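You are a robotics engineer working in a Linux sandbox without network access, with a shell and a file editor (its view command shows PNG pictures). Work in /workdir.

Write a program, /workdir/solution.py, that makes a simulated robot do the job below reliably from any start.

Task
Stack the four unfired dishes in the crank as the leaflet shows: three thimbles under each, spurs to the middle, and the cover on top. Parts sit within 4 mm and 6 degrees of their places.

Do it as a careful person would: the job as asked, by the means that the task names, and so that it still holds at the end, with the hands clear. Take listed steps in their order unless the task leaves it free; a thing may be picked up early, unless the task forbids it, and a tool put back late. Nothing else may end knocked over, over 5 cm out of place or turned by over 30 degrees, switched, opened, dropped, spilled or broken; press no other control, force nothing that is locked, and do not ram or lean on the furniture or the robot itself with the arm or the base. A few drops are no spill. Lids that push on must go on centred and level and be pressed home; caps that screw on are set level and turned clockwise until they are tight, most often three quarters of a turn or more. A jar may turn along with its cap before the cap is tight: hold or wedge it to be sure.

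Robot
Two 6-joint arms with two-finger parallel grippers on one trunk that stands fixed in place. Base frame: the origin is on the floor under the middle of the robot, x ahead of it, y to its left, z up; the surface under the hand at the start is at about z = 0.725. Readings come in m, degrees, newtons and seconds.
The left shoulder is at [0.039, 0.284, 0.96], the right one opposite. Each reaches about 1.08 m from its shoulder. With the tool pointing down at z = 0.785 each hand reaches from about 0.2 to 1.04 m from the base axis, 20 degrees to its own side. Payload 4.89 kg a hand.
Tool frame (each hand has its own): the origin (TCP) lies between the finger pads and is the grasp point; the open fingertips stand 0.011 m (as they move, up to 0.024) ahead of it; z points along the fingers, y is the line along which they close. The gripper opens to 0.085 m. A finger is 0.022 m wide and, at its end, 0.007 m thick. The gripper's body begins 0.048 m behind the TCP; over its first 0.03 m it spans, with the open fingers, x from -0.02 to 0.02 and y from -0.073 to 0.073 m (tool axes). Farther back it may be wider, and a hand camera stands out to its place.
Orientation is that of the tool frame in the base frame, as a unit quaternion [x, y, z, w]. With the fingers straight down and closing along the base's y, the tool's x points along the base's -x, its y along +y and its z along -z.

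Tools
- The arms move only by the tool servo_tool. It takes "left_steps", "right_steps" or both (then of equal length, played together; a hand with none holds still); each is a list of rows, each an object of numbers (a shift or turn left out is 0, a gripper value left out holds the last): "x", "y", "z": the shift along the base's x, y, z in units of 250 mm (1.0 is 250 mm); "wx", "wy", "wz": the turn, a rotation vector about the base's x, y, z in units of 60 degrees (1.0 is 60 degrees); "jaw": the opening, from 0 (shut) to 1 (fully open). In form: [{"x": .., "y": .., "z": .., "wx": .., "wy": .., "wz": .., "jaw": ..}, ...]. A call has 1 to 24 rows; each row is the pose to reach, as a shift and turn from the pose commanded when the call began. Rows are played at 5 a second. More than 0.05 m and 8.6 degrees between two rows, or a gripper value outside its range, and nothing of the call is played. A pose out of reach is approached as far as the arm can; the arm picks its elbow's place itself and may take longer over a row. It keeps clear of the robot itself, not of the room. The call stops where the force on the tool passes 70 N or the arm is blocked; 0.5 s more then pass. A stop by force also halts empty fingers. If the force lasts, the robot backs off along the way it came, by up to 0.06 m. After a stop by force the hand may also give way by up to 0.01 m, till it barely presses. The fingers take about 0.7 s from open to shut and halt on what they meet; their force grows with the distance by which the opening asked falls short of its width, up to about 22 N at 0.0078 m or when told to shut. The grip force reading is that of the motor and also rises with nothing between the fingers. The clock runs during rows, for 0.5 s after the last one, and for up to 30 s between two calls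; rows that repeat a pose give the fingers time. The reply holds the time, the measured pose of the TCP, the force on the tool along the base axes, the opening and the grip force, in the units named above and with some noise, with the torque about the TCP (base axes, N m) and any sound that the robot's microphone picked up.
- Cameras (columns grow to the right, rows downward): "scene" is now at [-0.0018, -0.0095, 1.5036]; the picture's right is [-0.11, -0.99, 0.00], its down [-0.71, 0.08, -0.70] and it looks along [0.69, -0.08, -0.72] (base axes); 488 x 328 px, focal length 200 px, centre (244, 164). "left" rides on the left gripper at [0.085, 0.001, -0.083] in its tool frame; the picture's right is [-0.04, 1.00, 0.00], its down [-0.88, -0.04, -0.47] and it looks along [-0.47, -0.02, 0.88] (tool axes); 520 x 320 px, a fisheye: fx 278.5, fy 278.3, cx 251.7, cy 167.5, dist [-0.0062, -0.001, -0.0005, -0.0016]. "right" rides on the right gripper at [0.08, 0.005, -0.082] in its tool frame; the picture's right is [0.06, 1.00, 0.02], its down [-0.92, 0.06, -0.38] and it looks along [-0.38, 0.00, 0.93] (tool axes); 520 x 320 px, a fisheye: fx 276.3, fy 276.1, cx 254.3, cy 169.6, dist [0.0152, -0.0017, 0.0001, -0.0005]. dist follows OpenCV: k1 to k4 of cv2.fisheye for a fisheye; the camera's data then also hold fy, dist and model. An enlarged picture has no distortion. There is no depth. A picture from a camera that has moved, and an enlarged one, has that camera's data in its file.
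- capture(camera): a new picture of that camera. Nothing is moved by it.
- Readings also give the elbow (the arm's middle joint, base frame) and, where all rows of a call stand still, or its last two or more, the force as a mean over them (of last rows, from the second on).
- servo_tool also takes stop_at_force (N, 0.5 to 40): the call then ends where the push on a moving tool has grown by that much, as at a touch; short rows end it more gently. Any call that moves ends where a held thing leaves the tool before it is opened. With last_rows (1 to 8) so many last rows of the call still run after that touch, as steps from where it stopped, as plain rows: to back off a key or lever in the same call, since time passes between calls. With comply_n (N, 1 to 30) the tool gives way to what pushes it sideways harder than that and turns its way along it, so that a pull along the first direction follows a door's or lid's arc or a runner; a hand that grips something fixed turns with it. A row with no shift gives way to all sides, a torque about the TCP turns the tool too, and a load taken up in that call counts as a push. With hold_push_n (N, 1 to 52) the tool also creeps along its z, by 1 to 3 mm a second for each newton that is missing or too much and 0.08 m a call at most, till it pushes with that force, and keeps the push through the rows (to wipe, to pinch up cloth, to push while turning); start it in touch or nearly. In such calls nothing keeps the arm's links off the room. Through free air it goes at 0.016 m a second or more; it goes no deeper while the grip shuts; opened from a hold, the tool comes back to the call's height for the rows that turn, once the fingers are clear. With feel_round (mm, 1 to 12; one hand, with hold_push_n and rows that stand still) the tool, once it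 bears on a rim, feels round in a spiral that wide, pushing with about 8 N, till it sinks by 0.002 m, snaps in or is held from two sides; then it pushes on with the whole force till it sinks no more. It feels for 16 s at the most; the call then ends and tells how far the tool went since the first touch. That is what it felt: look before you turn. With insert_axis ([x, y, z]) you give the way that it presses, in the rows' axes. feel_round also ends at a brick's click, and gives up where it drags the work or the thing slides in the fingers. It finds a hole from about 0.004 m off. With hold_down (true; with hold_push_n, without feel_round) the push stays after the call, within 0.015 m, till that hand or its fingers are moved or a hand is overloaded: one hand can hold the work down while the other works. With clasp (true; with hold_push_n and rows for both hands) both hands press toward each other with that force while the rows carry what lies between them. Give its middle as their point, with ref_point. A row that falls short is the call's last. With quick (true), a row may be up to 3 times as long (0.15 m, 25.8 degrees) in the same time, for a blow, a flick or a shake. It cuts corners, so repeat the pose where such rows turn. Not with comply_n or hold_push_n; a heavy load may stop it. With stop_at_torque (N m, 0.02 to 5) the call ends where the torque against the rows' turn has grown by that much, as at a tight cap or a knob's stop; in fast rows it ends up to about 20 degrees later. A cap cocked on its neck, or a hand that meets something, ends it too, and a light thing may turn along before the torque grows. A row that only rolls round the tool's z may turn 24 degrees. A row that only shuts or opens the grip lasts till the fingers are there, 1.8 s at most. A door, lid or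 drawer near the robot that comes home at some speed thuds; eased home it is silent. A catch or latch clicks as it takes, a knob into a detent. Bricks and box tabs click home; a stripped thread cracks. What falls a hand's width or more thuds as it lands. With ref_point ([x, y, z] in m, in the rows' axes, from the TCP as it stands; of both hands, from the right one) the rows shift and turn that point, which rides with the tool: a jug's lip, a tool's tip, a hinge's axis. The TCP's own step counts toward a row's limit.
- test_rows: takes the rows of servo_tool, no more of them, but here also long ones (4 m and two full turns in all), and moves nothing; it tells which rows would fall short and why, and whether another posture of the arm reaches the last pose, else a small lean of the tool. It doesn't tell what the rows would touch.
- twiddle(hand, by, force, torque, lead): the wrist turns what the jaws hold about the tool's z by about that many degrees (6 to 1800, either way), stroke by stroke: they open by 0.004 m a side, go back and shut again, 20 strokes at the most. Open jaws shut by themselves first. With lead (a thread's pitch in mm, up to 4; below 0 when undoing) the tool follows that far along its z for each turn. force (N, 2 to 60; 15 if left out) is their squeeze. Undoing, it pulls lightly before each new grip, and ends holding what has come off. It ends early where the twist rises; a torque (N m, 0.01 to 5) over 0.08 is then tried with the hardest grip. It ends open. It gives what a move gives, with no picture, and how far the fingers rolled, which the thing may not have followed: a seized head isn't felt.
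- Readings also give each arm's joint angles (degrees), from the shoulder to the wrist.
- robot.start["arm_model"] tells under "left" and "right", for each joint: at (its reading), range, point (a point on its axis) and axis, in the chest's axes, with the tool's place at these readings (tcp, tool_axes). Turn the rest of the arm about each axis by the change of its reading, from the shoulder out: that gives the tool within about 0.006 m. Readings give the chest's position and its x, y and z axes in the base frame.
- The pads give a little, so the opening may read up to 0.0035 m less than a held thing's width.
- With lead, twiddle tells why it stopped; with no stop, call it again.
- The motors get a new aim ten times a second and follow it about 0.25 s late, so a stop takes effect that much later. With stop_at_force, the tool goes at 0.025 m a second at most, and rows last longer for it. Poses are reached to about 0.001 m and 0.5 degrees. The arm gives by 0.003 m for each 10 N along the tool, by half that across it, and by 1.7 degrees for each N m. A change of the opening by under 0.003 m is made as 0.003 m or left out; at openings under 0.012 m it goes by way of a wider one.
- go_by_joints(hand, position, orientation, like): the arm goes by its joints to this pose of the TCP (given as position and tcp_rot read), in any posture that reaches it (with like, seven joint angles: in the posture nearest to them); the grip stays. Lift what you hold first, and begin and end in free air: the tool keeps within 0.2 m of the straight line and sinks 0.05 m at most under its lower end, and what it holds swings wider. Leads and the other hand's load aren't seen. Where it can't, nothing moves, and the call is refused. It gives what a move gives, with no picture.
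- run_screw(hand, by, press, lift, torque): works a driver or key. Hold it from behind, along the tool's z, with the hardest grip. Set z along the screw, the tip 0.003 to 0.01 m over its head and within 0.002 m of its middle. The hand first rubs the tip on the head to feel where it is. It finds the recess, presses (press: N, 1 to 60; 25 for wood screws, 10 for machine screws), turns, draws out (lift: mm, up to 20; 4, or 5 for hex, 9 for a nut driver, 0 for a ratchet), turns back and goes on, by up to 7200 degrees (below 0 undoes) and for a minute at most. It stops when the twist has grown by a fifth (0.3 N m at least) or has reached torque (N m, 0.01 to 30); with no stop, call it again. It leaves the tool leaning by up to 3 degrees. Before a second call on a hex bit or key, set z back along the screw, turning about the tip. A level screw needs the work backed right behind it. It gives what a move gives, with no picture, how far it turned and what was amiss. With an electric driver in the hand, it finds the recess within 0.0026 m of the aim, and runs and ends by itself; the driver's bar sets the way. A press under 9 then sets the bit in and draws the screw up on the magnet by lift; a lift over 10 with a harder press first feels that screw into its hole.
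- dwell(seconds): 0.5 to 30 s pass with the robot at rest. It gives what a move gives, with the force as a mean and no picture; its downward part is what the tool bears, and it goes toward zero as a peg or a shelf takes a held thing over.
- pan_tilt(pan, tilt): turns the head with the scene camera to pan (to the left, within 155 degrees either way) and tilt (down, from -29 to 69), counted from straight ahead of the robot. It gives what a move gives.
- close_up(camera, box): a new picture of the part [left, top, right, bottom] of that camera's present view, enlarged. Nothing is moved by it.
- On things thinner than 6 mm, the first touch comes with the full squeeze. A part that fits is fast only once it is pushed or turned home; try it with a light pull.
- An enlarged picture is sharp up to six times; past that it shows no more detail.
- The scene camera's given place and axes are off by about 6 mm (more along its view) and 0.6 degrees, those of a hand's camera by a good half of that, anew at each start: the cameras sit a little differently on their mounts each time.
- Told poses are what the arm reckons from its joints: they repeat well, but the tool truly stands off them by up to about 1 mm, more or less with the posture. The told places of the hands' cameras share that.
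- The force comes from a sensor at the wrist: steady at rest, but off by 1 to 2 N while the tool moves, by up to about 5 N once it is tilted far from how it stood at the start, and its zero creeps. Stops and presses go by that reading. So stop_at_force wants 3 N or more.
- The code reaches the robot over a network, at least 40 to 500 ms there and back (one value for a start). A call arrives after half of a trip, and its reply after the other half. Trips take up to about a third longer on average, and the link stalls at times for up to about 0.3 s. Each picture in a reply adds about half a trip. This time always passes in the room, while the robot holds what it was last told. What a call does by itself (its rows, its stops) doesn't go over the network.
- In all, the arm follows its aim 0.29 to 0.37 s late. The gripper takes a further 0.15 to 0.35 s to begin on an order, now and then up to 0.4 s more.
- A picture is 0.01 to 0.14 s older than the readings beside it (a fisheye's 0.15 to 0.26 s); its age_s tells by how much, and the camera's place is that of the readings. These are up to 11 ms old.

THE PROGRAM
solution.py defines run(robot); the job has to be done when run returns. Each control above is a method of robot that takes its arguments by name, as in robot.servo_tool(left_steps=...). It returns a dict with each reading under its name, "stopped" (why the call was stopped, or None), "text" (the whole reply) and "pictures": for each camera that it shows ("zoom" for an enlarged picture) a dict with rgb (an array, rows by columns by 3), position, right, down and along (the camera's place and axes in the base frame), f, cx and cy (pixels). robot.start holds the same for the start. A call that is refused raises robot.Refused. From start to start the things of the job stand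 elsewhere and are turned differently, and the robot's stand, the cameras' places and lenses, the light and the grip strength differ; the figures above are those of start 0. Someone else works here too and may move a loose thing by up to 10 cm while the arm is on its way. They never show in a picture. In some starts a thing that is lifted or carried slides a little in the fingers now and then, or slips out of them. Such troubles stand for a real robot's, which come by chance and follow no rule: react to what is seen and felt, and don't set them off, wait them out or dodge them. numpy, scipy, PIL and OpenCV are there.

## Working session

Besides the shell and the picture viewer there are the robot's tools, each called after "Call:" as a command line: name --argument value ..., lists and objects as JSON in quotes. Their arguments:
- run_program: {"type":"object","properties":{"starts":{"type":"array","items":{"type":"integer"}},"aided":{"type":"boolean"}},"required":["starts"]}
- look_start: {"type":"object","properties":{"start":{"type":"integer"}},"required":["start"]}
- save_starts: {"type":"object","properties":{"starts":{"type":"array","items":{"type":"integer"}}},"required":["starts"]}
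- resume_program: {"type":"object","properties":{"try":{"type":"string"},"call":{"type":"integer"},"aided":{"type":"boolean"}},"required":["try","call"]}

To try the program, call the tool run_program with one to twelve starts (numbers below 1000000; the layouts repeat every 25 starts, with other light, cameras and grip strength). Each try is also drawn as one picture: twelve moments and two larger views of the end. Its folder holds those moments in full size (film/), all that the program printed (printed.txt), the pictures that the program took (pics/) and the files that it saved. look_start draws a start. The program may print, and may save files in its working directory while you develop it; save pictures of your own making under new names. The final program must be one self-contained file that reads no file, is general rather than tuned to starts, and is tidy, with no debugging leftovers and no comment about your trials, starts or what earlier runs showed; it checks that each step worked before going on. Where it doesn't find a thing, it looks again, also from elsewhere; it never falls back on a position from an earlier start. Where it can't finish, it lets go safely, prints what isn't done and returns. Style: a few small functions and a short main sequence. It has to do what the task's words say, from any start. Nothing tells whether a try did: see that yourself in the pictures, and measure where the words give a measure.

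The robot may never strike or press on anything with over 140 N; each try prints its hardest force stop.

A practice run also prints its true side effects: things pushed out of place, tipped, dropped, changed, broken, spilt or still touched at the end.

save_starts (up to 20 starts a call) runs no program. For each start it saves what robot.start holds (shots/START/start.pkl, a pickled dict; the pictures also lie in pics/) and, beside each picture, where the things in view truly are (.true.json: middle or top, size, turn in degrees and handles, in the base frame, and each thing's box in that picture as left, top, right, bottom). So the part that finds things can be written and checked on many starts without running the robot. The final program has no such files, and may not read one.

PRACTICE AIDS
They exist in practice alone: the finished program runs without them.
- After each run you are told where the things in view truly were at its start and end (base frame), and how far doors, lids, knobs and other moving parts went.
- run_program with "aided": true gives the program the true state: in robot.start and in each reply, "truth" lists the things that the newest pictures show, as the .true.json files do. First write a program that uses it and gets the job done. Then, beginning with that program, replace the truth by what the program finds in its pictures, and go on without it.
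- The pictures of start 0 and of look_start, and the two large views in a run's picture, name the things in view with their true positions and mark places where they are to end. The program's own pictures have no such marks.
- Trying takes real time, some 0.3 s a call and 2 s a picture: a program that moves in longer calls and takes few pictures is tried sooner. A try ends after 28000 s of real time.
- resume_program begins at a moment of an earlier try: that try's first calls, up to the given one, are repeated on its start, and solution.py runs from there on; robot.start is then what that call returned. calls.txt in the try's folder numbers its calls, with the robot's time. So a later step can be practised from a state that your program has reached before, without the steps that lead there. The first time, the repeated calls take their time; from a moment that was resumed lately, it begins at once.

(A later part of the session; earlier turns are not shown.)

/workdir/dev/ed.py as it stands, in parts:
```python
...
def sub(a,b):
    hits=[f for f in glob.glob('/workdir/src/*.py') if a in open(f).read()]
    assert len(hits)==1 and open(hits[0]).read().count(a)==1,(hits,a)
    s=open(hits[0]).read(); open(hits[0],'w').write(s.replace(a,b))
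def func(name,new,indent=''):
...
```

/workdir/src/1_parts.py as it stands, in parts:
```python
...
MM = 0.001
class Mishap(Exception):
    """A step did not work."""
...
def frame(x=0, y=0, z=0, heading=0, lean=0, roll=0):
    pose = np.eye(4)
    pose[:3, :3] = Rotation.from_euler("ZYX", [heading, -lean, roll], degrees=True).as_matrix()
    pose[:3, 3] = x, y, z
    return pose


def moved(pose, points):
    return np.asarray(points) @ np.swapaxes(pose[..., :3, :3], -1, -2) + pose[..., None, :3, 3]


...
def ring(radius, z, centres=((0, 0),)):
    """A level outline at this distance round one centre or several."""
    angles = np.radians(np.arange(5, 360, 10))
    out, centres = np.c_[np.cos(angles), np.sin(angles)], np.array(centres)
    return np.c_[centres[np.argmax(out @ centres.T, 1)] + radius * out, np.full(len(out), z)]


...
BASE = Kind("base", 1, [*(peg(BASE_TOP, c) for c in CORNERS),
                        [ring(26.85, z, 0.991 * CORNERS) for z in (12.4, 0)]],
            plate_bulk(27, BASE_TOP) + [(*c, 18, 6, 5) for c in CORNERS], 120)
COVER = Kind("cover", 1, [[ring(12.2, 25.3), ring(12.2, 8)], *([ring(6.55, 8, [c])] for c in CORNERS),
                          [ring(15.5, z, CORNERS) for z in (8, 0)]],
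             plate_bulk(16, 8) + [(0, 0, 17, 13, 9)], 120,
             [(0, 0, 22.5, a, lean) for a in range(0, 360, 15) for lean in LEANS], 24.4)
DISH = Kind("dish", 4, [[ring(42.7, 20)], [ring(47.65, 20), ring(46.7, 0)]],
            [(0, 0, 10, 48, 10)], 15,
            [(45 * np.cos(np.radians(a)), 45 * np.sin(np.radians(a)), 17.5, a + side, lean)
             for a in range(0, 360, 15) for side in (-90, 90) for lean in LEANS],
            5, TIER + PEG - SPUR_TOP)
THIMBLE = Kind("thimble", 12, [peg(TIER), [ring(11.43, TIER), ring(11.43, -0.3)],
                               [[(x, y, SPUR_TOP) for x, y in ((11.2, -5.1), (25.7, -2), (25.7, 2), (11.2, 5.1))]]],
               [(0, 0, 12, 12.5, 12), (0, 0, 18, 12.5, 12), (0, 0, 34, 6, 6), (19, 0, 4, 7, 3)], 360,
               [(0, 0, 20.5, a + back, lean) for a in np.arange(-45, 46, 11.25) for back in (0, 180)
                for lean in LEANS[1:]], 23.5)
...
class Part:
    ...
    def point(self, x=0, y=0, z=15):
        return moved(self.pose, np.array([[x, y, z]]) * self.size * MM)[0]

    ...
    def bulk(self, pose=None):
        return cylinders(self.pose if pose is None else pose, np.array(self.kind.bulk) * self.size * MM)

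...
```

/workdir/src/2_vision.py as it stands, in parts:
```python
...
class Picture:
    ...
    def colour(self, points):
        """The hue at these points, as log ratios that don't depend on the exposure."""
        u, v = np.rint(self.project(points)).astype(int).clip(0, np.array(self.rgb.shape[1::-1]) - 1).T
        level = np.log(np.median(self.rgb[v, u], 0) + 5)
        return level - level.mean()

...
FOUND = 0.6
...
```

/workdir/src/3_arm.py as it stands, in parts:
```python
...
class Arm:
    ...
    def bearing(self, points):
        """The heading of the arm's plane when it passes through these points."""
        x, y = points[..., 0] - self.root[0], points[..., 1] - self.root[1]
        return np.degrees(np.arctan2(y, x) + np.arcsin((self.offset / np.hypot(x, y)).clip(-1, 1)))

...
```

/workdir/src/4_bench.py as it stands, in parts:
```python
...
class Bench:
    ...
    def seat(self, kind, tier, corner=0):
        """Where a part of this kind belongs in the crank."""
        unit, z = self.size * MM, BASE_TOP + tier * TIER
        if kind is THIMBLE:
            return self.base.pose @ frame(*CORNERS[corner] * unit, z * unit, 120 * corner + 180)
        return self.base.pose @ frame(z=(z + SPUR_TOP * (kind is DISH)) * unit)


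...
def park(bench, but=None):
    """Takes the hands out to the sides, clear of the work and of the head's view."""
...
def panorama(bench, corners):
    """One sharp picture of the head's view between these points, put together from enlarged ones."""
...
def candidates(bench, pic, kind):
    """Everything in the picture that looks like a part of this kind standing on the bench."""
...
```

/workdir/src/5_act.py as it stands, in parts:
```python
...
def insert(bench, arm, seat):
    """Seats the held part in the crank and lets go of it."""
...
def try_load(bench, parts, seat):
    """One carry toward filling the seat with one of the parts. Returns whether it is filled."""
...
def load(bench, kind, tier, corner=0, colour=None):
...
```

```bash
cd /workdir && cat src/3_arm.py src/4_bench.py
```

```text
# ---------------------------------------------------------------- the arms

OPEN = 0.085


def finger_tip(opening):
    """How far (mm) the fingertips stand ahead of the TCP."""
    return np.interp(opening, [0.025, 0.045, 0.06, OPEN], [23.8, 21.7, 19.3, 11.2])


def hand_bulk(opening):
    """Cylinders in the tool frame that cover the fingers, the gripper, its camera and the wrist."""
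    y, tip = opening / MM / 2, finger_tip(opening)
    finger = [(7, y + 4, tip - 4, 4), (4, y + 7, tip - 14, 7), (4, y + 8, tip - 27, 8),
              (5, y + 11, tip - 45, 12), (0, y + 24, tip - 56, 14), (0, 20, -65, 20), (0, 53, -65, 20)]
    balls = {(a * x, b * y, z, r) for x, y, z, r in finger for a in (-1, 1) for b in (-1, 1)}
    balls |= {(0, 0, -100, 40), (0, 0, -140, 42), (0, 0, -190, 45), (0, 0, -242, 60), (65, 0, -95, 28)}
    return np.array([(*ball, ball[3]) for ball in sorted(balls)]) * MM


def open_pads():
    """The light sides and the inner faces of the fully open pads, as a shape in the tool frame."""
    side = [(11, 44, -25.9), (11, 44, 8.4), (11, 49.2, 8.4), (11, 49.2, -25.9)]
    face = [(x, 42.6, z) for x, z in ((11, -25.9), (11, 8.2), (8, 11.2), (-8, 11.2), (-11, 8.2), (-11, -25.9))]
    return [[np.array(corners) * [1, sign, 1] * MM] for corners in (side, face) for sign in (-1, 1)]


class Arm:
    def __init__(self, robot, side):
        self.robot, self.side, self.reply = robot, side, robot.start
        self.sign = 1 if side == "left" else -1
        self.held = self.hold = None    # the part in the fingers, and its pose in the tool frame
        model = robot.start["arm_model"][side]
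        joints, across = np.array(model["point"]), np.array(model["axis"][1])
        self.root = joints[0] + robot.start["chest position"]
        self.offset = (joints[0] - joints[6]) @ across
        self.upper, self.fore = norm(np.cross(np.diff(joints[2:5], axis=0), across), axis=1)
        self.wrist, self.hand = abs(np.array(model["axis"][5:]) @ (model["tcp"] - joints[5]))
        self.lens = robot.start["pictures"][side]
        self.eye = moved(inv(self.pose), [self.lens["position"]])[0]
        self.eye_axes = np.array([self.lens[k] for k in ("right", "down", "along")]) @ self.pose[:3, :3]
        self.eye_error = np.zeros(3)

    @property
    def pose(self):
        pose = frame(*self.reply[self.side + "_position"])
        pose[:3, :3] = Rotation.from_quat(self.reply[self.side + "_tcp_rot"]).as_matrix()
        return pose

    @property
    def opening(self):
        return self.reply[self.side + "_gripper_width"]

    def bearing(self, points):
        """The heading of the arm's plane when it passes through these points."""
        x, y = points[..., 0] - self.root[0], points[..., 1] - self.root[1]
        return np.degrees(np.arctan2(y, x) + np.arcsin((self.offset / np.hypot(x, y)).clip(-1, 1)))

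    def posture(self, poses):
        """For each tool pose: the reach to spare, the last joint's turn to spare, the forearm's cylinders."""
        x, z = poses[:, :3, 0], poses[:, :3, 2]
        centre = poses[:, :3, 3] - self.hand * z
        bearing = np.radians(self.bearing(centre))
        out = np.c_[np.cos(bearing), np.sin(bearing), 0 * bearing]
        across = np.cross([0, 0, 1], out)
        link = np.cross(z, across)
        link /= norm(link, axis=1, keepdims=True)
        span = centre - self.wrist * link + self.offset * across - self.root
        length = norm(span, axis=1, keepdims=True)
        cosine = ((self.upper ** 2 + length ** 2 - self.fore ** 2) / (2 * self.upper * length)).clip(-1, 1)
        elbow = (span * cosine + np.cross(span, across) * np.sqrt(1 - cosine ** 2)) * self.upper / length
        limb = [span - share * self.offset * across for share in (1, 0.5)]
        limb = np.stack(limb + [span + share * (elbow - span) for share in (0, 0.2, 0.4, 0.6)], 1) + self.root
        turn = np.degrees(np.arccos((x * link).sum(1).clip(-1, 1))) - 5
        return self.upper + self.fore - length[:, 0], turn, np.pad(limb, ((0, 0), (0, 0), (0, 2)), constant_values=0.058)

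    def route(self, stops, pace=0.03):
        """Poses a row apart through the stops; the tool turns the way that its last joint allows."""
        keys = []
        for pose in stops:
            upright = Rotation.from_matrix(pose[:3, :3] * [1, -1, -1])
            heading, pitch, roll = upright.as_euler("ZYX", degrees=True)
            keys.append(np.r_[pose[:3, 3], (heading - self.bearing(pose[:3, 3])) % 360, -pitch, roll + 180])
        rows = [row for a, b in zip(keys, keys[1:])
                for row in np.linspace(a, b, int(max(norm((b - a)[:3]) / pace, norm((b - a)[3:]) / 5.5)) + 2)[1:]]
        return np.array([frame(*row[:3], row[3] + self.bearing(row), *row[4:]) for row in rows])

    def drawn_in(self, poses, spare=0.01):
        """The poses, brought toward the shoulder where they have less reach than this to spare."""
        poses = np.array(poses)
        for _ in range(2):
            inward = self.root[:2] - poses[:, :2, 3]
            short = np.maximum(spare - self.posture(poses)[0], 0)
            poses[:, :2, 3] += inward * (short / norm(inward, axis=1))[:, None]
        return poses

    def play(self, poses, jaw=None, **options):
        """Plays the poses and lets the arm come to rest. Returns why it was stopped, if it was."""
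        for first in range(0, len(poses), 22):
            rows = []
            for pose in poses[first:first + 22]:
                shift, turn = difference(pose, self.pose)
                rows.append(dict(zip(("x", "y", "z", "wx", "wy", "wz"), np.r_[shift / 0.25, turn / 60].tolist())))
            if jaw is not None:
                rows[0]["jaw"] = float(jaw / OPEN)
            self.reply = self.robot.servo_tool(**{self.side + "_steps": rows + rows[-1:] * 2}, **options)
            if self.held:
                self.held.pose = self.pose @ self.hold
            if self.reply["stopped"]:
                return self.reply["stopped"]
            shift, turn = difference(pose, self.pose)
            if norm(shift) > 6 * MM or norm(turn) > 2.5:
                return "it fell short"
        return None

    def follow(self, poses, **options):
        stopped = self.play(poses, **options)
        if stopped:
            raise Mishap(f"the {self.side} hand did not get there: {stopped}")

    def move(self, *stops, pace=0.02, **options):
        self.follow(self.route([self.pose, *stops], pace), **options)

    def descend(self, pose, heights, pace=0.005, **options):
        """Comes down over the pose in stages; each takes out the error that the one before left.

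        The wrist is not turned, so that the play in its joints stays as it is.
        """
        point = self.hold[:3, 3] if self.held else np.zeros(3)
        for height in heights:
            x, y, z = (moved(pose, [point]) - moved(self.pose, [point]))[0] + [0, 0, height]
            stopped = self.play([frame(x, y, step) @ self.pose for step in np.linspace(0, z, int(abs(z) / pace) + 2)[1:]],
                                **options)
            if stopped:
                return stopped
        return None

    def jaws(self, opening):
        self.play([self.pose] * 3, jaw=opening)

    def viewpoint(self, pose, point, distance):
        """The pose, shifted so that the camera has the point straight ahead of it."""
        ahead = moved(pose, [self.eye + distance * self.eye_axes[2]])[..., 0, :]
        pose = pose.copy()
        pose[..., :3, 3] += point - ahead
        return pose

    def picture(self, point, radius):
        """An enlarged picture of what lies within radius of the point, or None if it is out of view."""
        ray = self.eye_axes @ (moved(inv(self.pose), [point])[0] - self.eye)
        off_axis, f = norm(ray[:2]) + 1e-9, self.lens["f"]
        middle = ray[:2] / off_axis * np.arctan2(off_axis, ray[2]) * f + [self.lens["cx"], self.lens["cy"]]
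        half = max(f * np.arctan(radius / norm(ray)), 44)
        box = np.clip([middle - half, middle + half], 0, self.lens["rgb"].shape[1::-1])
        if min(box[1] - box[0]) < half:
            return None
        reply = self.robot.close_up(camera=self.side, box=box.ravel().tolist())
        return Picture.of(reply["pictures"]["zoom"], self.pose[:3, :3] @ self.eye_error)

    def hulls(self):
        """The convex pieces of the gripper that stand in its camera's view."""
        y, tip = self.opening / MM / 2, finger_tip(self.opening)
        finger = [(11.3, y, tip), (11.3, y + 7.5, tip), (8, y + 14, tip - 6), (11.3, y, tip - 40), (11.3, y + 18, tip - 40)]
        links = [(14, y, tip - 37), (14, y + 22, tip - 37), (20, 5, -75), (20, 75, -75), (20, y + 40, tip - 55)]
        return [moved(self.pose, np.r_[piece, np.multiply(piece, [-1, 1, 1])] * [1, sign, 1] * MM)
                for piece in (finger, links) for sign in (-1, 1)]

    def calibrate(self):
        """Finds where the camera truly sits from where it sees the open pads."""
        pic, pads = self.picture(self.pose[:3, 3], 0.07), open_pads()
        shifts = itertools.product((-6, -2, 2, 6), (-4, 0, 4), (-8, -4, 0, 4, 8))
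        fits = [fit(pic, pads, self.pose @ frame(*np.multiply(s, MM)), (5, 5, 5, 0, 0, 0)) for s in shifts]
        pose, score = max(fits, key=lambda found: found[1])
        if score > FOUND:
            self.eye_error = -(inv(self.pose) @ pose)[:3, 3]
            self.eye = self.eye + self.eye_error
        return score > FOUND


# ---------------------------------------------------------------- what is where

class Bench:
    def __init__(self, robot):
        self.robot = robot
        self.arms = [Arm(robot, "left"), Arm(robot, "right")]
        self.height, self.size = 0.725, 1.0     # both are measured before anything is touched
        self.scene_error = np.zeros(3)
        self.base = self.leaflet = self.area = None
        self.loose, self.stacked = [], []

    def clearance(self, arm, poses, opening, ignore=None):
        """The least gap between the arm, with what it holds, and the things on the bench, at each pose."""
        body = np.concatenate([cylinders(poses, hand_bulk(opening)), arm.posture(poses)[2]], 1)
        gaps = [(body[..., 2] - 1.3 * body[..., 4]).min(1) - self.height]
        gaps[0] = np.where(gaps[0] > 0, np.inf, gaps[0])
        if arm.held:
            body = np.concatenate([body, arm.held.bulk(poses @ arm.hold)], 1)
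        if self.leaflet is not None:
            local = moved(inv(self.leaflet), body[..., :3])
            gaps.append((norm(local - local.clip([0, -0.22, -0.1], [0.3, 0.22, 0.005]), axis=2) - body[..., 3]).min(1))
        for part in [self.base, *self.stacked, *self.loose]:
            if part not in (None, ignore, arm.held):
                for x, y, z, radius, half in part.bulk():
                    beside = np.hypot(body[..., 0] - x, body[..., 1] - y) - body[..., 3] - radius
                    gaps.append(np.maximum(beside, body[..., 2] - body[..., 4] - z - half).min(1))
        return np.min(gaps, 0)

    def seat(self, kind, tier, corner=0):
        """Where a part of this kind belongs in the crank."""
        unit, z = self.size * MM, BASE_TOP + tier * TIER
        if kind is THIMBLE:
            return self.base.pose @ frame(*CORNERS[corner] * unit, z * unit, 120 * corner + 180)
        return self.base.pose @ frame(z=(z + SPUR_TOP * (kind is DISH)) * unit)


def travel(bench, arm, goal, jaw=None):
    """Takes the hand to goal, no higher than it needs to pass over everything."""
    for rise in np.arange(0, 0.26, 0.02):
        level = max(arm.pose[2, 3], goal[2, 3]) + rise
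        ends = arm.drawn_in([frame(z=level - pose[2, 3]) @ pose for pose in (arm.pose, goal)])
        way = arm.route(ends, 0.025)
        from_end = np.minimum(np.arange(len(way)), np.arange(len(way))[::-1])
        way = [ends[0], *arm.drawn_in(way, np.minimum(0.01 + 0.005 * from_end, 0.08))]
        if bench.clearance(arm, arm.route(way, 0.01), max(arm.opening, jaw or 0)).min() > 0.012:
            return arm.follow(arm.route([arm.pose, *way, goal], 0.03), jaw=jaw)
    raise Mishap(f"the {arm.side} hand has no free way")


def park(bench, but=None):
    """Takes the hands out to the sides, clear of the work and of the head's view."""
    for arm in bench.arms:
        spot = frame(0.33, 0.68 * arm.sign, 0.98, 0, 0, 180)
        if arm is not but and apart(arm.pose, spot) > 0.01:
            x_axis, swing = arm.pose[:3, 0], arm.bearing(spot[:3, 3]) - arm.bearing(arm.pose[:3, 3])
            travel(bench, arm, nudged(spot, turn=(0, 0, np.degrees(np.arctan2(x_axis[1], x_axis[0])) + swing)))


def panorama(bench, corners):
    """One sharp picture of the head's view between these points, put together from enlarged ones."""
    whole = Picture.of(bench.robot.capture(camera="scene")["pictures"]["scene"], bench.scene_error)
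    tile, limit, zoom = np.array([90, 60]), np.array(whole.rgb.shape[1::-1]), 1100 / whole.f
    uv = whole.project(np.array(corners))
    low = uv.min(0).clip(0, limit - tile)
    high = uv.max(0).clip(low + tile, limit)
    centre = ((whole.matrix @ whole.axes[2])[:2] - low) * zoom
    matrix = np.array([[1100, 0, centre[0]], [0, 1100, centre[1]], [0, 0, 1]]) @ whole.axes
    rgb = np.zeros((*((high - low - 1) * zoom).astype(int)[::-1], 3), np.float32)
    counts = np.ceil((high - low - 4) / (tile - 4)).astype(int)
    for corner in itertools.product(*map(np.linspace, low, high - tile, counts)):
        reply = bench.robot.close_up(camera="scene", box=np.r_[corner, corner + tile].round(2).tolist())
        piece = Picture.of(reply["pictures"]["zoom"])
        layer = cv2.warpPerspective(np.dstack([piece.rgb + 1.0, np.ones(piece.edge.shape)]),
                                    matrix @ inv(piece.matrix), rgb.shape[1::-1])
        inside = layer[..., 3] > 0.999
        both = inside & (rgb[..., 0] > 0)
        gain = np.median(rgb[both] / layer[both, :3], 0) if both.any() else 1
        rgb[inside] = layer[inside, :3] * gain
    return Picture(rgb, whole.position, whole.axes, 1100, centre)


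def candidates(bench, pic, kind):
    """Everything in the picture that looks like a part of this kind standing on the bench."""
    shape = Part(kind, None, bench.size).shape
    body, turns, span = (shape[:2], [0], 0.06) if kind is THIMBLE else (shape, all_turns(kind), 0.18)
    rough = [found for x in np.arange(0.46 + span, 1.18, 2 * span) for y in np.arange(span - 0.72, 0.72, 2 * span)
             for found in match(pic, body, frame(x, y, bench.height), turns, span + 0.003, keep=5)]
    rough = sorted(rough, key=lambda found: -found[1])[:2 * kind.count + 4]
    return [(kind, *locate(pic, shape, pose, all_turns(kind), 0.004, RESTING)) for pose, _ in rough]


def survey(bench):
    """Finds the base and the loose parts with the head's camera."""
    park(bench)
    pic = panorama(bench, [(x, y, bench.height) for x in (0.48, 1.2) for y in (-0.7, 0.7)])
    found = [c for kind in (BASE, COVER, DISH, THIMBLE) for c in candidates(bench, pic, kind)]
    parts = [bench.base, *bench.stacked] if bench.stacked else []
    for kind, pose, score in sorted(found, key=lambda c: (c[0] is THIMBLE, -c[2])):
        part = Part(kind, pose, bench.size)
        taken = any((norm(p.bulk()[:, :2] - part.point()[:2], axis=1) < p.bulk()[:, 3]).any() for p in parts)
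        if score > FOUND and not taken and sum(p.kind is kind for p in parts) < kind.count:
            part.colour = pic.colour(moved(pose, ring(20, 15) * MM))
            parts.append(part)
    bench.base = next((p for p in parts if p.kind is BASE), None)
    bench.loose = [p for p in parts if p is not bench.base and p not in bench.stacked]
    return len(parts) == 18


def read_leaflet(bench):
    """The colours of the dishes in steps 3, 5, 7 and 9 of the leaflet, or None if it isn't seen."""
    guess = frame(*bench.base.pose[:3, 3] + [0.18, 0, 0.002], lean=60)
    pic = panorama(bench, moved(guess, [(x, y, 0) for x in (-0.08, 0.38) for y in (-0.36, 0.36)]))
    pose, score = locate(pic, SHEET, guess, range(-20, 21, 4), 0.16, (10, 10, 10, 2, 2, 5))
    if score < FOUND:
        return None
    bench.leaflet = pose
    patch = np.array(list(itertools.product(range(-3, 4), range(-7, 8), [0])))
    spots = [(233, -56, 0), (149, 148, 0), (150, -54, 0), (63, 149, 0)]
    return np.array([pic.colour(moved(pose, (patch + spot) * MM)) for spot in spots])


def dish_order(bench):
    """Looks over the bench, from other sides if need be. Returns the dishes' colours from the bottom up."""
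    pan, tilt = bench.robot.start["head pan, tilt"]
    for aside in (0, 15, -15):
        if aside:
            bench.robot.pan_tilt(pan=pan + aside, tilt=tilt)
        complete = survey(bench)
        drawn = read_leaflet(bench) if bench.base else None
        if complete and drawn is not None:
            break
    real = np.array([part.colour for part in bench.loose if part.kind is DISH])
    if drawn is None or len(real) < DISH.count:
        raise Mishap("the base, the leaflet or a dish is not to be seen")
    unlike = norm((drawn - drawn.mean(0))[:, None] - (real - real.mean(0)), axis=2)
    return real[linear_sum_assignment(unlike ** 2)[1]]


def sight(bench, arm, part, span, slack, turns=(0,), around=None):
    """The part's pose as the hand's camera sees it, or None if it isn't within span of where it was."""
    pic = arm.picture(*(around or (part.point(), part.radius + span + 0.005)))
    if pic is None:
        return None
    above = [p for p in bench.stacked if p.pose[2, 3] > part.pose[2, 3] + 4 * MM]
    hide = arm.hulls() + [hull for p in [arm.held, *above] if p not in (None, part) for hull in p.hulls()]
    pose, score = locate(pic, part.shape, part.pose, turns, span, slack, hide)
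    return pose if score > FOUND else None


def measure_base(bench):
    """Looks at the base from two heights, which gives its place, the parts' size and the bench's height."""
    base = bench.base
    arm = min(bench.arms, key=lambda a: norm(base.point() - a.root))
    aim = frame(heading=arm.bearing(base.point()) - 25 * arm.sign, lean=30, roll=180)
    eyes, rays = [], []
    for distance in (0.36, 0.21):
        travel(bench, arm, arm.viewpoint(aim, base.point(), distance), OPEN)
        pose = sight(bench, arm, base, 0.03, (10, 10, 10, 0, 0, 5), all_turns(BASE))
        if pose is None:
            raise Mishap("the base is not where the head saw it")
        eyes.append(moved(arm.pose, [arm.eye])[0])
        rays.append(pose[:3, 3] - eyes[-1])
    factor = (eyes[0] - eyes[1]) @ (rays[1] - rays[0]) / norm(rays[1] - rays[0]) ** 2
    pose[:3, 3] = eyes[1] + factor * rays[1]
    shift = pose[:3, 3] - base.pose[:3, 3]
    bench.size, bench.height, bench.scene_error = bench.size * factor, pose[2, 3], bench.scene_error + shift
    for part in [base, *bench.loose]:
        part.pose, part.size = nudged(part.pose, shift), bench.size
    base.pose = pose
    bench.area = ConvexHull([part.point()[:2] for part in [base, *bench.loose]]).equations
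```

```bash
cd /workdir && cat src/5_act.py; cat build.sh dev/rec.py dev/replay.py dev/ed.py
```

```text
# ---------------------------------------------------------------- choosing grips

def grip_opening(part):
    return (part.kind.width * part.size + 17) * MM


def grip_costs(bench, arm, part, poses):
    """How awkward each grip (columns) is with the part at each pose (rows); inf where it won't do."""
    grips = part.grips()
    tools = (np.array(poses)[:, None] @ grips).reshape(-1, 4, 4)
    raised = frame(z=0.05) @ tools
    reach, turn = np.minimum(arm.posture(tools)[:2], arm.posture(raised)[:2])
    usable = (reach > 0.01) & (turn > 7) & (arm.sign * arm.bearing(tools[:, :3, 3]) > -42)
    gap = np.zeros(len(tools))
    gap[usable] = bench.clearance(arm, tools[usable], grip_opening(part), part)
    lean = np.degrees(np.arctan2(tools[:, 2, 0], -tools[:, 2, 2]))
    cost = 0.02 / gap.clip(MM, 0.02) + 0.05 / reach.clip(MM, 0.06) + abs(lean - 25) / 15
    return np.where(gap > 2.5 * MM, cost, np.inf).reshape(len(poses), len(grips))


def alike(kind, pose):
    return [pose @ frame(heading=turn) for turn in range(0, 360, kind.period)]


def free_spots(bench, part):
    """Poses on the bench, among the parts but clear of them, where this one can be set down."""
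    others = np.vstack([p.bulk() for p in [bench.base, *bench.loose] if p is not part])
    spots = np.array(list(itertools.product(np.arange(0.5, 0.9, 0.02), np.arange(-0.5, 0.5, 0.02))))
    spots = spots[(spots @ bench.area[:, :2].T + bench.area[:, 2]).max(1) < 0.03 - part.radius / 2]
    room = (norm(spots[:, None] - others[:, :2], axis=2) - others[:, 3]).min(1) - part.radius
    stretch = np.max([norm(spots - arm.root[:2], axis=1) for arm in bench.arms], 0)
    chosen = []
    for k in np.argsort(stretch - 5 * room.clip(0, 0.04)):
        if room[k] > 0.012 and len(chosen) < 6 and all(norm(spots[k] - spot) > 0.09 for spot in chosen):
            chosen.append(spots[k])
    return [frame(*spot, bench.height, turn) for spot in chosen for turn in range(0, 360, 30)]


@dataclass
class Carry:
    cost: float
    part: Part
    arm: Arm
    grip: np.ndarray
    goal: np.ndarray
    final: bool


def best_carry(bench, part, goals, later=0, final=False):
    """The least awkward way to bring the part to one of the goals, each with its later cost."""
    carries = []
    for arm in bench.arms:
        cost = grip_costs(bench, arm, part, [part.pose])
        if cost.min() < np.inf:
            cost = cost + grip_costs(bench, arm, part, goals) + np.reshape(later, (-1, 1))
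        goal, grip = np.unravel_index(cost.argmin(), cost.shape)
        carries.append(Carry(cost.min(), part, arm, part.grips()[grip], goals[goal], final))
    return min(carries, key=lambda carry: carry.cost)


def plan(bench, parts, seat):
    """The next carry: one of the parts to the seat, or else to a spot where it can be gripped anew."""
    seats = alike(parts[0].kind, seat)
    carry = min((best_carry(bench, part, seats, final=True) for part in parts), key=lambda c: c.cost)
    for part in parts:
        spots = free_spots(bench, part) if carry.cost == np.inf else []
        if spots:
            onward = [(grip_costs(bench, arm, part, spots) + grip_costs(bench, arm, part, seats).min(0)).min(1)
                      for arm in bench.arms]
            carry = best_carry(bench, part, spots, np.min(onward, 0).clip(0, 100))
    if carry.cost == np.inf:
        raise Mishap(f"no hand can get at the {parts[0].kind.name}")
    return carry


# ---------------------------------------------------------------- handling

def view_distance(part):
    return 0.16 + 0.8 * part.radius


def look_at(bench, carry):
    """Brings the hand over the part, turned as for the grip, and measures where the part lies."""
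    arm, part = carry.arm, carry.part
    park(bench, but=arm)
    view = arm.viewpoint(part.pose @ carry.grip, part.point(), view_distance(part))
    travel(bench, arm, arm.drawn_in([view])[0], OPEN)
    pose = sight(bench, arm, part, 0.018, RESTING, all_turns(part.kind))
    if pose is None:
        raise Mishap(f"the {part.kind.name} is not where it was")
    shift = (pose[:3, 3] - part.pose[:3, 3]) * (not part.seen_close)
    for other in bench.loose:
        if not other.seen_close and apart(other.pose, pose) < 0.15:
            other.pose = nudged(other.pose, shift)
    part.pose, part.seen_close = pose, True


def gripping(arm, part):
    return abs(arm.opening / MM - part.kind.width * part.size) < 3.5


def pick(bench, carry):
    arm, part = carry.arm, carry.part
    travel(bench, arm, frame(z=0.04) @ part.pose @ carry.grip, grip_opening(part))
    pose = sight(bench, arm, part, 0.004, RESTING)
    if pose is None:
        raise Mishap(f"the {part.kind.name} is not where it was")
    part.pose, tool = pose, pose @ carry.grip
    if arm.descend(tool, [0], stop_at_force=5):
        raise Mishap(f"something is in the way of the fingers at the {part.kind.name}")
    arm.jaws(0)
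    arm.held, arm.hold = part, inv(arm.pose) @ part.pose
    if not gripping(arm, part):
        raise Mishap(f"the fingers did not close on the {part.kind.name}")
    arm.move(frame(z=0.05) @ tool, pace=0.012)


def check_hold(bench, arm):
    """Measures how the part lies in the fingers. Returns whether that has changed."""
    part = arm.held
    pose = sight(bench, arm, part, 0.008, FREE, (0, -5, 5, -10, 10)) if gripping(arm, part) else None
    if pose is None:
        raise Mishap(f"the {part.kind.name} has slipped")
    shift, turn = difference(pose, part.pose)
    part.pose, arm.hold = pose, inv(arm.pose) @ pose
    return norm(shift) > MM or norm(turn) > 1.5


def lower(arm, goal, spare=0.5 * MM):
    """Lowers the held part gently to goal. Returns how far above it the part was stopped."""
    tool = goal @ inv(arm.hold)
    arm.descend(tool, [-spare], 1.5 * MM, stop_at_force=3.5)
    return arm.pose[2, 3] - tool[2, 3]


def let_go(arm):
    part = arm.held
    arm.jaws(grip_opening(part))
    arm.held = None
    arm.move(*arm.drawn_in([frame(z=0.05) @ arm.pose]), pace=0.012)


def set_down(bench, arm, goal):
    travel(bench, arm, frame(z=0.02) @ goal @ inv(arm.hold))
    check_hold(bench, arm)
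    arm.move(frame(z=0.006) @ goal @ inv(arm.hold))
    lower(arm, goal, 2 * MM)
    let_go(arm)


def bearers(bench, kind, seat):
    """The parts that are to carry the one at this seat."""
    thimbles = [part for part in bench.stacked if part.kind is THIMBLE]
    if kind is not THIMBLE:
        return thimbles[-3:]
    return [bench.base, *(part for part in thimbles if apart(part.pose, seat) < 0.02)][-1:]


def take_aim(bench, arm, seat):
    """The seat, corrected by where the camera now sees the pegs."""
    below, pegs, errors = bearers(bench, arm.held.kind, seat), [], []
    for part in below:
        spot = seat[:3, 3] if part is bench.base else part.point(z=TIER)
        pose = sight(bench, arm, part, 0.005, (3, 3, 0.3, 0, 0, 0.3), around=(spot, 0.05 if part is bench.base else 0.03))
        pegs.append(spot)
        if pose is not None:
            errors.append(moved(pose @ inv(part.pose), [spot])[0] - spot)
    if not errors:
        raise Mishap("the pegs are not where they were")
    return nudged(seat, np.mean(pegs, 0) + np.mean(errors, 0) - seat[:3, 3])


def insert(bench, arm, seat):
    """Seats the held part in the crank and lets go of it."""
    part = arm.held
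    pegs = part.kind.sink * part.size * MM
    back = -(seat @ inv(arm.hold))[:2, 0]
    over, aside = frame(z=pegs + 0.016), frame(*0.045 * back / norm(back), pegs + 0.016)
    travel(bench, arm, aside @ seat @ inv(arm.hold))
    for _ in range(4):
        check_hold(bench, arm)
        goal = take_aim(bench, arm, seat)
        arm.move(over @ goal @ inv(arm.hold), pace=0.012)
        arm.descend(goal @ inv(arm.hold), [pegs + 0.009, pegs + 0.003], 0.003)
        if not check_hold(bench, arm) and lower(arm, goal) < 2.5 * MM:
            return let_go(arm)
        arm.move(over @ goal @ inv(arm.hold), aside @ goal @ inv(arm.hold), pace=0.005)
    raise Mishap(f"the {part.kind.name} does not go home")


def inspect(bench, arm, part, seat):
    """Looks at the top tier with the hand clear, and counts the part as stacked if it sits right."""
    middle = np.r_[bench.base.pose[:2, 3], part.point()[2]]
    travel(bench, arm, arm.drawn_in([arm.viewpoint(arm.pose, middle, 0.22)])[0], OPEN)
    pose = sight(bench, arm, part, 0.008, FREE, all_turns(part.kind))
    if pose is None:
        raise Mishap(f"the {part.kind.name} is not in its seat")
    part.pose = pose
    shift, turn = difference(pose, seat)
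    if norm(shift) > 3.5 * MM or norm(turn[:2 if part.kind is DISH else 3]) > 4:
        return False
    bench.loose.remove(part)
    bench.stacked.append(part)
    if part.kind is not COVER and len(bench.stacked) % 4 in (0, 3):
        for thimble in bearers(bench, DISH, seat):
            pose = sight(bench, arm, thimble, 0.005, RESTING)
            if pose is None:
                raise Mishap("a thimble has left its seat")
            thimble.pose = pose
    return True


def try_load(bench, parts, seat):
    """One carry toward filling the seat with one of the parts. Returns whether it is filled."""
    carry = plan(bench, parts, seat)
    look_at(bench, carry)
    exact = plan(bench, [carry.part], seat)
    if exact.arm is not carry.arm:
        look_at(bench, exact)
    pick(bench, exact)
    if not exact.final:
        set_down(bench, exact.arm, exact.goal)
        return False
    insert(bench, exact.arm, exact.goal)
    return inspect(bench, exact.arm, exact.part, exact.goal)


def load(bench, kind, tier, corner=0, colour=None):
    for _ in range(4):
        parts = sorted((p for p in bench.loose if p.kind is kind), key=lambda p: -p.pose[0, 3])
        if colour is not None:
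            parts = [min(parts, key=lambda p: norm(p.colour - colour))]
        far = [p for p in parts if p.pose[0, 3] > bench.base.pose[0, 3] - 0.03]
        if try_load(bench, far or parts, bench.seat(kind, tier, corner)):
            return
    raise Mishap("gave up")


def run(robot):
    bench = Bench(robot)
    for arm in bench.arms:
        arm.calibrate()
    colours = dish_order(bench)
    measure_base(bench)
    for tier, colour in enumerate(colours):
        for corner in range(3):
            load(bench, THIMBLE, tier, corner)
        load(bench, DISH, tier, colour=colour)
    load(bench, COVER, len(colours))
    park(bench)
#!/bin/sh
cd /workdir; if [ "$1" = final ]; then cat src/*.py > solution.py; else cat src/*.py $1 dev/rec.py > solution.py; fi; python3 -m py_compile solution.py


_run = run
def run(robot):
    import pickle
    log = []
    def strip(r):
        r = dict(r); r['pictures'] = {k: {a: b for a, b in v.items() if a != 'rgb'} for k, v in r.get('pictures', {}).items()}
        return r
    class Rec:
        start, Refused = robot.start, robot.Refused
        def __getattr__(self, name):
            def call(**kw):
                try: r = getattr(robot, name)(**kw)
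                except robot.Refused as e:
                    log.append((name, kw, str(e))); raise
                log.append((name, kw, strip(r)))
                return r
            return call
    try: _run(Rec())
    except Exception as e:
        import traceback
        print('EXC', repr(e), [f'{f.name}:{f.lineno}' for f in traceback.extract_tb(e.__traceback__)][1:])
    finally: pickle.dump((robot.start, log), open('log.pkl', 'wb'))
"""replay.py RUN [-n: use present src] [-v] ; saves overlays of every locate in v/ov/"""
import sys,pickle,glob,os,types,time,shutil,numpy as np,cv2
from PIL import Image
np.set_printoptions(precision=1,suppress=True,linewidth=220)
class End(BaseException): pass
def module(run,new):
    src=''.join(open(f).read() for f in sorted(glob.glob('src/*.py'))) if new else open(f'runs/{run}/solution.py').read().split('\n_run = run')[0]
    M=types.ModuleType('sol'); sys.modules['sol']=M; exec(compile(src,'solution.py','exec'),M.__dict__); return M
class Fake:
    class Refused(Exception): pass
    def __init__(s,run,verbose=False):
        s.start,s.log=pickle.load(open(f'runs/{run}/log.pkl','rb')); s.i=0; s.verbose=verbose; s.truth=s.start.get('truth')
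        fs=[f for f in sorted(glob.glob(f'runs/{run}/pics/*.png'),key=lambda f:int(os.path.basename(f).split('_')[0])) if not os.path.basename(f).startswith('000')]
        s.files={}
        for i,(n,k,r) in enumerate(s.log):
            if isinstance(r,dict):
                for c in r['pictures']: s.files[i,c]=fs.pop(0)
    def reply(s,i):
        r=dict(s.log[i][2]); r['pictures']={c:dict(v,rgb=np.array(Image.open(s.files[i,c]).convert('RGB'))) for c,v in r['pictures'].items()}
        return r
    def __getattr__(s,name):
        def call(**kw):
            if s.i>=len(s.log): raise End('log ends')
            n,k,r=s.log[s.i]; s.i+=1
            if n!=name: raise End(f'diverged at {s.i}: {n} vs {name}')
            if isinstance(r,str): print('  REFUSED',r); raise s.Refused(r)
            r=s.reply(s.i-1)
            if r.get('truth'): s.truth=r['truth']
            if n=='servo_tool':
                h='left' if 'left_steps' in k else 'right'
                extra=[l for l in r['text'].split('\n') if not l.startswith(('time_s','left_','right_','chest','head','left joints','right joints'))]
                if s.verbose or extra: print(f'  #{s.i} t={r["time_s"]} {h[0]}',np.array(r[h+'_position'])*1000,'F',r[h+'_force'],'w',r[h+'_gripper_width'],' '.join(extra).replace('the force on the tool changed by as much as was asked','TOUCH').replace("; the commanded pose now lies on the row's line, as far along as the tool got",'')[:200])
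            return r
        return call
def draw(M,pic,shape,pose,hide=(),im=None,col=(255,0,255)):
    im=np.ascontiguousarray(pic.rgb.clip(0,255).astype(np.uint8)) if im is None else im
    for u,v in pic.project(M.outline(pic,shape,pose,hide)[0]): cv2.circle(im,(int(u*16),int(v*16)),10,col,-1,cv2.LINE_AA,4)
    return im
def yaw(p): return round(float(np.degrees(np.arctan2(p[1,0],p[0,0]))),1)
def trace(M,R,out='v/ov'):
    shutil.rmtree(out,ignore_errors=True); os.makedirs(out); last={}
    loc=M.locate
    def locate(pic,shape,guess,turns,span,slack,hide=()):
        p,s=loc(pic,shape,guess,turns,span,slack,hide); f=sys._getframe(1); who=f.f_code.co_name
        if who in('sight','read_leaflet'):
            if who=='sight':
                g=f.f_back
                while g.f_code.co_name.startswith('<'): g=g.f_back
                who=g.f_code.co_name+' '+f.f_locals['part'].kind.name+' '+f.f_locals['arm'].side[0]
            d,t=M.difference(p,guess)
            print(f'#{R.i} {who} s={s:.2f}',p[:3,3]*1000,yaw(p),'d',d*1000,t)
            Image.fromarray(draw(M,pic,shape,p,hide)).save(f'{out}/{R.i}.png',compress_level=1)
        else: last[id(p)]=s; last['pic']=pic; last.setdefault('keep',[]).append(p)
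        return p,s
    M.locate=locate
    def wrap(name,after,owner=M):
        if not hasattr(owner,name): return
        fn=getattr(owner,name)
        def w(*a,**k):
            r=fn(*a,**k); after(r,*a,**k); return r
        setattr(owner,name,w)
    def sv(r,b,*a,**k):
        ps=[p for p in [b.base,*b.loose] if p]; im=None
        print(f'#{R.i} survey',r,' '.join(f'{p.kind.name[0]}{last.get(id(p.pose),0):.2f}' for p in ps))
        for p in ps: im=draw(M,last['pic'],p.shape,p.pose,im=im)
        if im is not None: Image.fromarray(im).save(f'{out}/survey{R.i}.png',compress_level=1)
    wrap('survey',sv)
    wrap('calibrate',lambda r,a:print('calib',r,a.eye_error*1000),M.Arm)
    wrap('measure_base',lambda r,b:print('size %.4f height %.4f'%(b.size,b.height)))
    wrap('dish_order',lambda r,b:print('order',(r*100).round().tolist()))
    pk=M.pick
    def pick(b,c,*a,**k):
        t=c.part.pose@c.grip
        print(f'== #{R.i} n={len(b.stacked)} {c.part.kind.name} {c.arm.side} cost {c.cost:.1f} final {c.final} rel {yaw(c.grip)} lean {np.degrees(np.arcsin(t[2,0])):.0f} head {yaw(t)}->{yaw(c.goal@c.grip)} goal',c.goal[:3,3]*1000,yaw(c.goal))
        return pk(b,c,*a,**k)
    M.pick=pick
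    wrap('lower',lambda r,a,*x,**k:print(f'  lower {r*1000:.1f} F',a.reply[a.side+'_force'],'w',a.opening))
    init=M.Mishap.__init__
    M.Mishap.__init__=lambda s,*a:(print(f'!! #{R.i} MISHAP',*a),init(s,*a))[1]
if __name__=='__main__':
    run=sys.argv[1]; M=module(run,'-n' in sys.argv); R=Fake(run,'-v' in sys.argv); trace(M,R)
    try: M.run(R)
    except (End,M.Mishap,R.Refused) as e: print('END',e)
import glob
def sub(a,b):
    hits=[f for f in glob.glob('/workdir/src/*.py') if a in open(f).read()]
    assert len(hits)==1 and open(hits[0]).read().count(a)==1,(hits,a)
    s=open(hits[0]).read(); open(hits[0],'w').write(s.replace(a,b))
def func(name,new,indent=''):
    import re
    for f in glob.glob('/workdir/src/*.py'):
        s=open(f).read()
        m=re.search(r'^'+indent+r'def '+name+r'\(.*\n(?:(?:'+indent+r' .*)?\n)*?(?=\n*(?:^'+(' {0,%d}'%len(indent))+r'\S|\Z))',s,re.M)
        if m:
            new=new.strip('\n'); rest=s[m.end():]
            open(f,'w').write(s[:m.start()]+(new+'\n'+rest if new else rest.lstrip('\n'))); return
    raise KeyError(name)
```

```bash
cd /workdir && python3 -c "
import pickle,numpy as np
np.set_printoptions(precision=2,suppress=True,linewidth=200)
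s,l=pickle.load(open('runs/009_start0/log.pkl','rb'))
n,k,r=l[-1]; print(n,r,list(k))
for key in k:
  if 'steps' in key:
    a=np.array([[row[c] for c in ('x','y','z','wx','wy','wz')] for row in k[key]])*[250,250,250,60,60,60]; print(a[:8])
"; python3 dev/replay.py 009_start0 | tail -20
```

```text
servo_tool row 2 steps farther than a row can; nothing moved ['left_steps']
[[   0.      0.      0.     -0.     -0.      0.  ]
 [  16.44  -18.34    0.     -0.75    0.28   -8.62]
 [  32.87  -36.68    0.     -1.45    0.67  -17.32]
 [  49.31  -55.02    0.     -2.1     1.17  -26.07]
 [  65.75  -73.36    0.     -2.7     1.79  -34.81]
 [  82.19  -91.7     0.     -3.22    2.5   -43.53]
 [  98.62 -110.04    0.     -3.66    3.32  -52.19]
 [ 115.06 -128.38    0.     -4.02    4.24  -60.75]]
calib True [ 4.  -0.   1.7]
calib True [-4.1  2.2  1. ]
#15 survey True b0.67 d0.80 d0.78 c0.78 d0.77 d0.75 t0.78 t0.78 t0.78 t0.76 t0.76 t0.75 t0.72 t0.69 t0.69 t0.67 t0.65 t0.65
#20 read_leaflet s=0.93 [1011.7 -124.   735.4] 1.0 d [-35.1 -84.5   8.8] [ 1.  -0.5  2.7]
order [[-15.0, 3.0, 12.0], [42.0, -12.0, -31.0], [6.0, 3.0, -9.0], [25.0, 13.0, -38.0]]
#23 measure_base base r s=0.84 [870.  -42.7 719.2] -8.3 d [ 3.2 -3.2 -5.4] [ 0.   0.  -0.3]
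#25 measure_base base r s=0.88 [869.7 -43.3 721.2] -8.2 d [ 2.8 -3.8 -3.4] [ 0.   0.  -0.2]
size 0.9862 height 0.7243
  REFUSED row 2 steps farther than a row can; nothing moved
END row 2 steps farther than a row can; nothing moved
```

```bash
cd /workdir && cat > /tmp/e.py <<'EOF'
import sys; sys.path.insert(0,'dev')
from ed import *
func('route','''
    def route(self, stops, pace=0.03):
        """Poses a row apart through the stops; the tool turns the way that its last joint allows."""
        keys, rows = [], []
        for pose in stops:
            upright = Rotation.from_matrix(pose[:3, :3] * [1, -1, -1])
            heading, pitch, roll = upright.as_euler("ZYX", degrees=True)
            keys.append(np.r_[pose[:3, 3], (heading - self.bearing(pose[:3, 3])) % 360, -pitch, roll + 180])
        for a, b in zip(keys, keys[1:]):
            turn = norm((b - a)[3:]) + abs(self.bearing(b) - self.bearing(a))
            rows += list(np.linspace(a, b, int(max(norm((b - a)[:3]) / pace, turn / 7)) + 2)[1:])
        return np.array([frame(*row[:3], row[3] + self.bearing(row), *row[4:]) for row in rows])
''','    ')
EOF
python3 /tmp/e.py && ./build.sh
```

```text
(no output)
```

Call:
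run_program --starts '[0]' --aided true

```text
start 0: the program ran to its end; ended at 79 s after 32 calls; force stops 0; side effects: none; picture: runs/010_start0/film.png
truly, at the start (base frame, m): crank base middle [0.885, -0.045, 0.736], turned -98.0 degrees; kiln thimble middle [0.743, 0.292, 0.745], turned 29.0 degrees; kiln thimble middle [0.647, -0.206, 0.745], turned 61.0 degrees; kiln thimble middle [0.659, 0.307, 0.745], turned 138.0 degrees; unfired dish middle [0.856, -0.267, 0.735], turned 152.0 degrees; kiln thimble middle [0.741, -0.379, 0.745], turned -63.0 degrees; kiln thimble middle [0.682, 0.214, 0.745], turned 69.0 degrees; kiln thimble middle [0.746, -0.323, 0.745], turned -176.0 degrees; unfired dish middle [0.775, 0.13, 0.735], turned -131.0 degrees; kiln thimble middle [0.65, 0.134, 0.745], turned 22.0 degrees; kiln thimble middle [0.704, -0.43, 0.745], turned 176.0 degrees; kiln thimble middle [0.629, 0.071, 0.745], turned 67.0 degrees; unfired dish middle [0.985, 0.31, 0.735], turned 25.0 degrees; kiln thimble middle [0.65, -0.333, 0.745], turned -163.0 degrees; kiln thimble middle [0.869, 0.125, 0.745], turned -120.0 degrees; kiln thimble middle [0.768, -0.236, 0.745], turned 126.0 degrees
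truly, at the end (base frame, m): crank base middle [0.885, -0.045, 0.736], turned -98.0 degrees; kiln thimble middle [0.743, 0.292, 0.745], turned 29.0 degrees; kiln thimble middle [0.647, -0.206, 0.745], turned 61.0 degrees; kiln thimble middle [0.659, 0.307, 0.745], turned 138.0 degrees; unfired dish middle [0.856, -0.267, 0.735], turned 152.0 degrees; kiln thimble middle [0.741, -0.379, 0.745], turned -63.0 degrees; kiln thimble middle [0.682, 0.214, 0.745], turned 69.0 degrees; kiln thimble middle [0.746, -0.323, 0.745], turned -176.0 degrees; unfired dish middle [0.775, 0.13, 0.735], turned -131.0 degrees; kiln thimble middle [0.65, 0.134, 0.745], turned 22.0 degrees; kiln thimble middle [0.704, -0.43, 0.745], turned 176.0 degrees; kiln thimble middle [0.629, 0.071, 0.745], turned 67.0 degrees; unfired dish middle [0.985, 0.31, 0.735], turned 25.0 degrees; kiln thimble middle [0.65, -0.333, 0.745], turned -163.0 degrees; kiln thimble middle [0.92, 0.05, 0.745], turned -125.0 degrees; kiln thimble middle [0.768, -0.236, 0.745], turned 126.0 degrees
EXC Mishap('the thimble is not where it was') ['run:879', 'load:866', 'try_load:848', 'look_at:722']
```

```bash
cd /workdir && cat > /tmp/e.py <<'EOF'
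import sys; sys.path.insert(0,'dev')
from ed import *
sub("""        self.loose, self.stacked = [], []
""","""        self.loose, self.stacked = [], []
        self.misses = []                        # poses at which a part could not be had
""")
func('survey','''
def survey(bench):
    """Finds the base and the loose parts with the head's camera. Returns whether all are known.

    Parts that it can't see now, as behind the stack, are kept where they were last seen.
    """
    park(bench)
    pic = panorama(bench, [(x, y, bench.height) for x in (0.48, 1.2) for y in (-0.7, 0.7)])
    found = [c for kind in (BASE, COVER, DISH, THIMBLE) for c in candidates(bench, pic, kind)]
    found = [Part(kind, pose, bench.size, pic.colour(moved(pose, ring(20, 15) * MM)))
             for kind, pose, score in sorted(found, key=lambda c: (c[0] is THIMBLE, -c[2])) if score > FOUND]
    parts = [bench.base, *bench.stacked] if bench.base else []
    for part in found + bench.loose:
        taken = any((norm(p.bulk()[:, :2] - part.point()[:2], axis=1) < p.bulk()[:, 3]).any() for p in parts)
        if not taken and sum(p.kind is part.kind for p in parts) < part.kind.count:
            parts.append(part)
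    bench.base = next((p for p in parts if p.kind is BASE), None)
    bench.loose = [p for p in parts if p is not bench.base and p not in bench.stacked]
    return len(parts) == 18
''')
func('load','''
def load(bench, kind, tier, corner=0, colour=None):
    for _ in range(5):
        parts = sorted((p for p in bench.loose if p.kind is kind), key=lambda p: -p.pose[0, 3])
        if colour is not None:
            parts = [min(parts, key=lambda p: norm(p.colour - colour))]
        far = [p for p in parts if p.pose[0, 3] > bench.base.pose[0, 3] - 0.03]
        try:
            if try_load(bench, far or parts, bench.seat(kind, tier, corner)):
                return
        except Mishap as trouble:
            if "not where it was" not in str(trouble):
                raise
            survey(bench)
    raise Mishap("gave up")
''')
EOF
python3 /tmp/e.py && ./build.sh
```

```text
(no output)
```

Call:
run_program --starts '[0]' --aided true

```text
start 0: the program ran to its end; ended at 203 s after 83 calls; force stops 0; side effects: none; picture: runs/011_start0/film.png
truly, at the start (base frame, m): crank base middle [0.885, -0.045, 0.736], turned -98.0 degrees; kiln thimble middle [0.743, 0.292, 0.745], turned 29.0 degrees; kiln thimble middle [0.647, -0.206, 0.745], turned 61.0 degrees; kiln thimble middle [0.659, 0.307, 0.745], turned 138.0 degrees; unfired dish middle [0.856, -0.267, 0.735], turned 152.0 degrees; kiln thimble middle [0.741, -0.379, 0.745], turned -63.0 degrees; kiln thimble middle [0.682, 0.214, 0.745], turned 69.0 degrees; kiln thimble middle [0.746, -0.323, 0.745], turned -176.0 degrees; unfired dish middle [0.775, 0.13, 0.735], turned -131.0 degrees; kiln thimble middle [0.65, 0.134, 0.745], turned 22.0 degrees; kiln thimble middle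 [0.704, -0.43, 0.745], turned 176.0 degrees; kiln thimble middle [0.629, 0.071, 0.745], turned 67.0 degrees; unfired dish middle [0.985, 0.31, 0.735], turned 25.0 degrees; kiln thimble middle [0.65, -0.333, 0.745], turned -163.0 degrees; kiln thimble middle [0.869, 0.125, 0.745], turned -120.0 degrees; kiln thimble middle [0.768, -0.236, 0.745], turned 126.0 degrees
truly, at the end (base frame, m): crank base middle [0.885, -0.045, 0.736], turned -98.0 degrees; kiln thimble middle [0.743, 0.292, 0.745], turned 29.0 degrees; kiln thimble middle [0.647, -0.206, 0.745], turned 61.0 degrees; kiln thimble middle [0.659, 0.307, 0.745], turned 138.0 degrees; unfired dish middle [0.856, -0.267, 0.735], turned 152.0 degrees; kiln thimble middle [0.741, -0.379, 0.745], turned -63.0 degrees; kiln thimble middle [0.682, 0.214, 0.745], turned 69.0 degrees; kiln thimble middle [0.746, -0.323, 0.745], turned -176.0 degrees; unfired dish middle [0.775, 0.13, 0.735], turned -131.0 degrees; kiln thimble middle [0.65, 0.134, 0.745], turned 22.0 degrees; kiln thimble middle [0.704, -0.43, 0.745], turned 176.0 degrees; kiln thimble middle [0.629, 0.071, 0.745], turned 67.0 degrees; unfired dish middle [0.985, 0.31, 0.735], turned 25.0 degrees; kiln thimble middle [0.65, -0.333, 0.745], turned -163.0 degrees; kiln thimble middle [0.923, -0.049, 0.758], turned 163.0 degrees; kiln thimble middle [0.768, -0.236, 0.745], turned 126.0 degrees
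EXC Mishap('the thimble is not in its seat') ['run:888', 'load:871', 'try_load:861', 'inspect:833']
```

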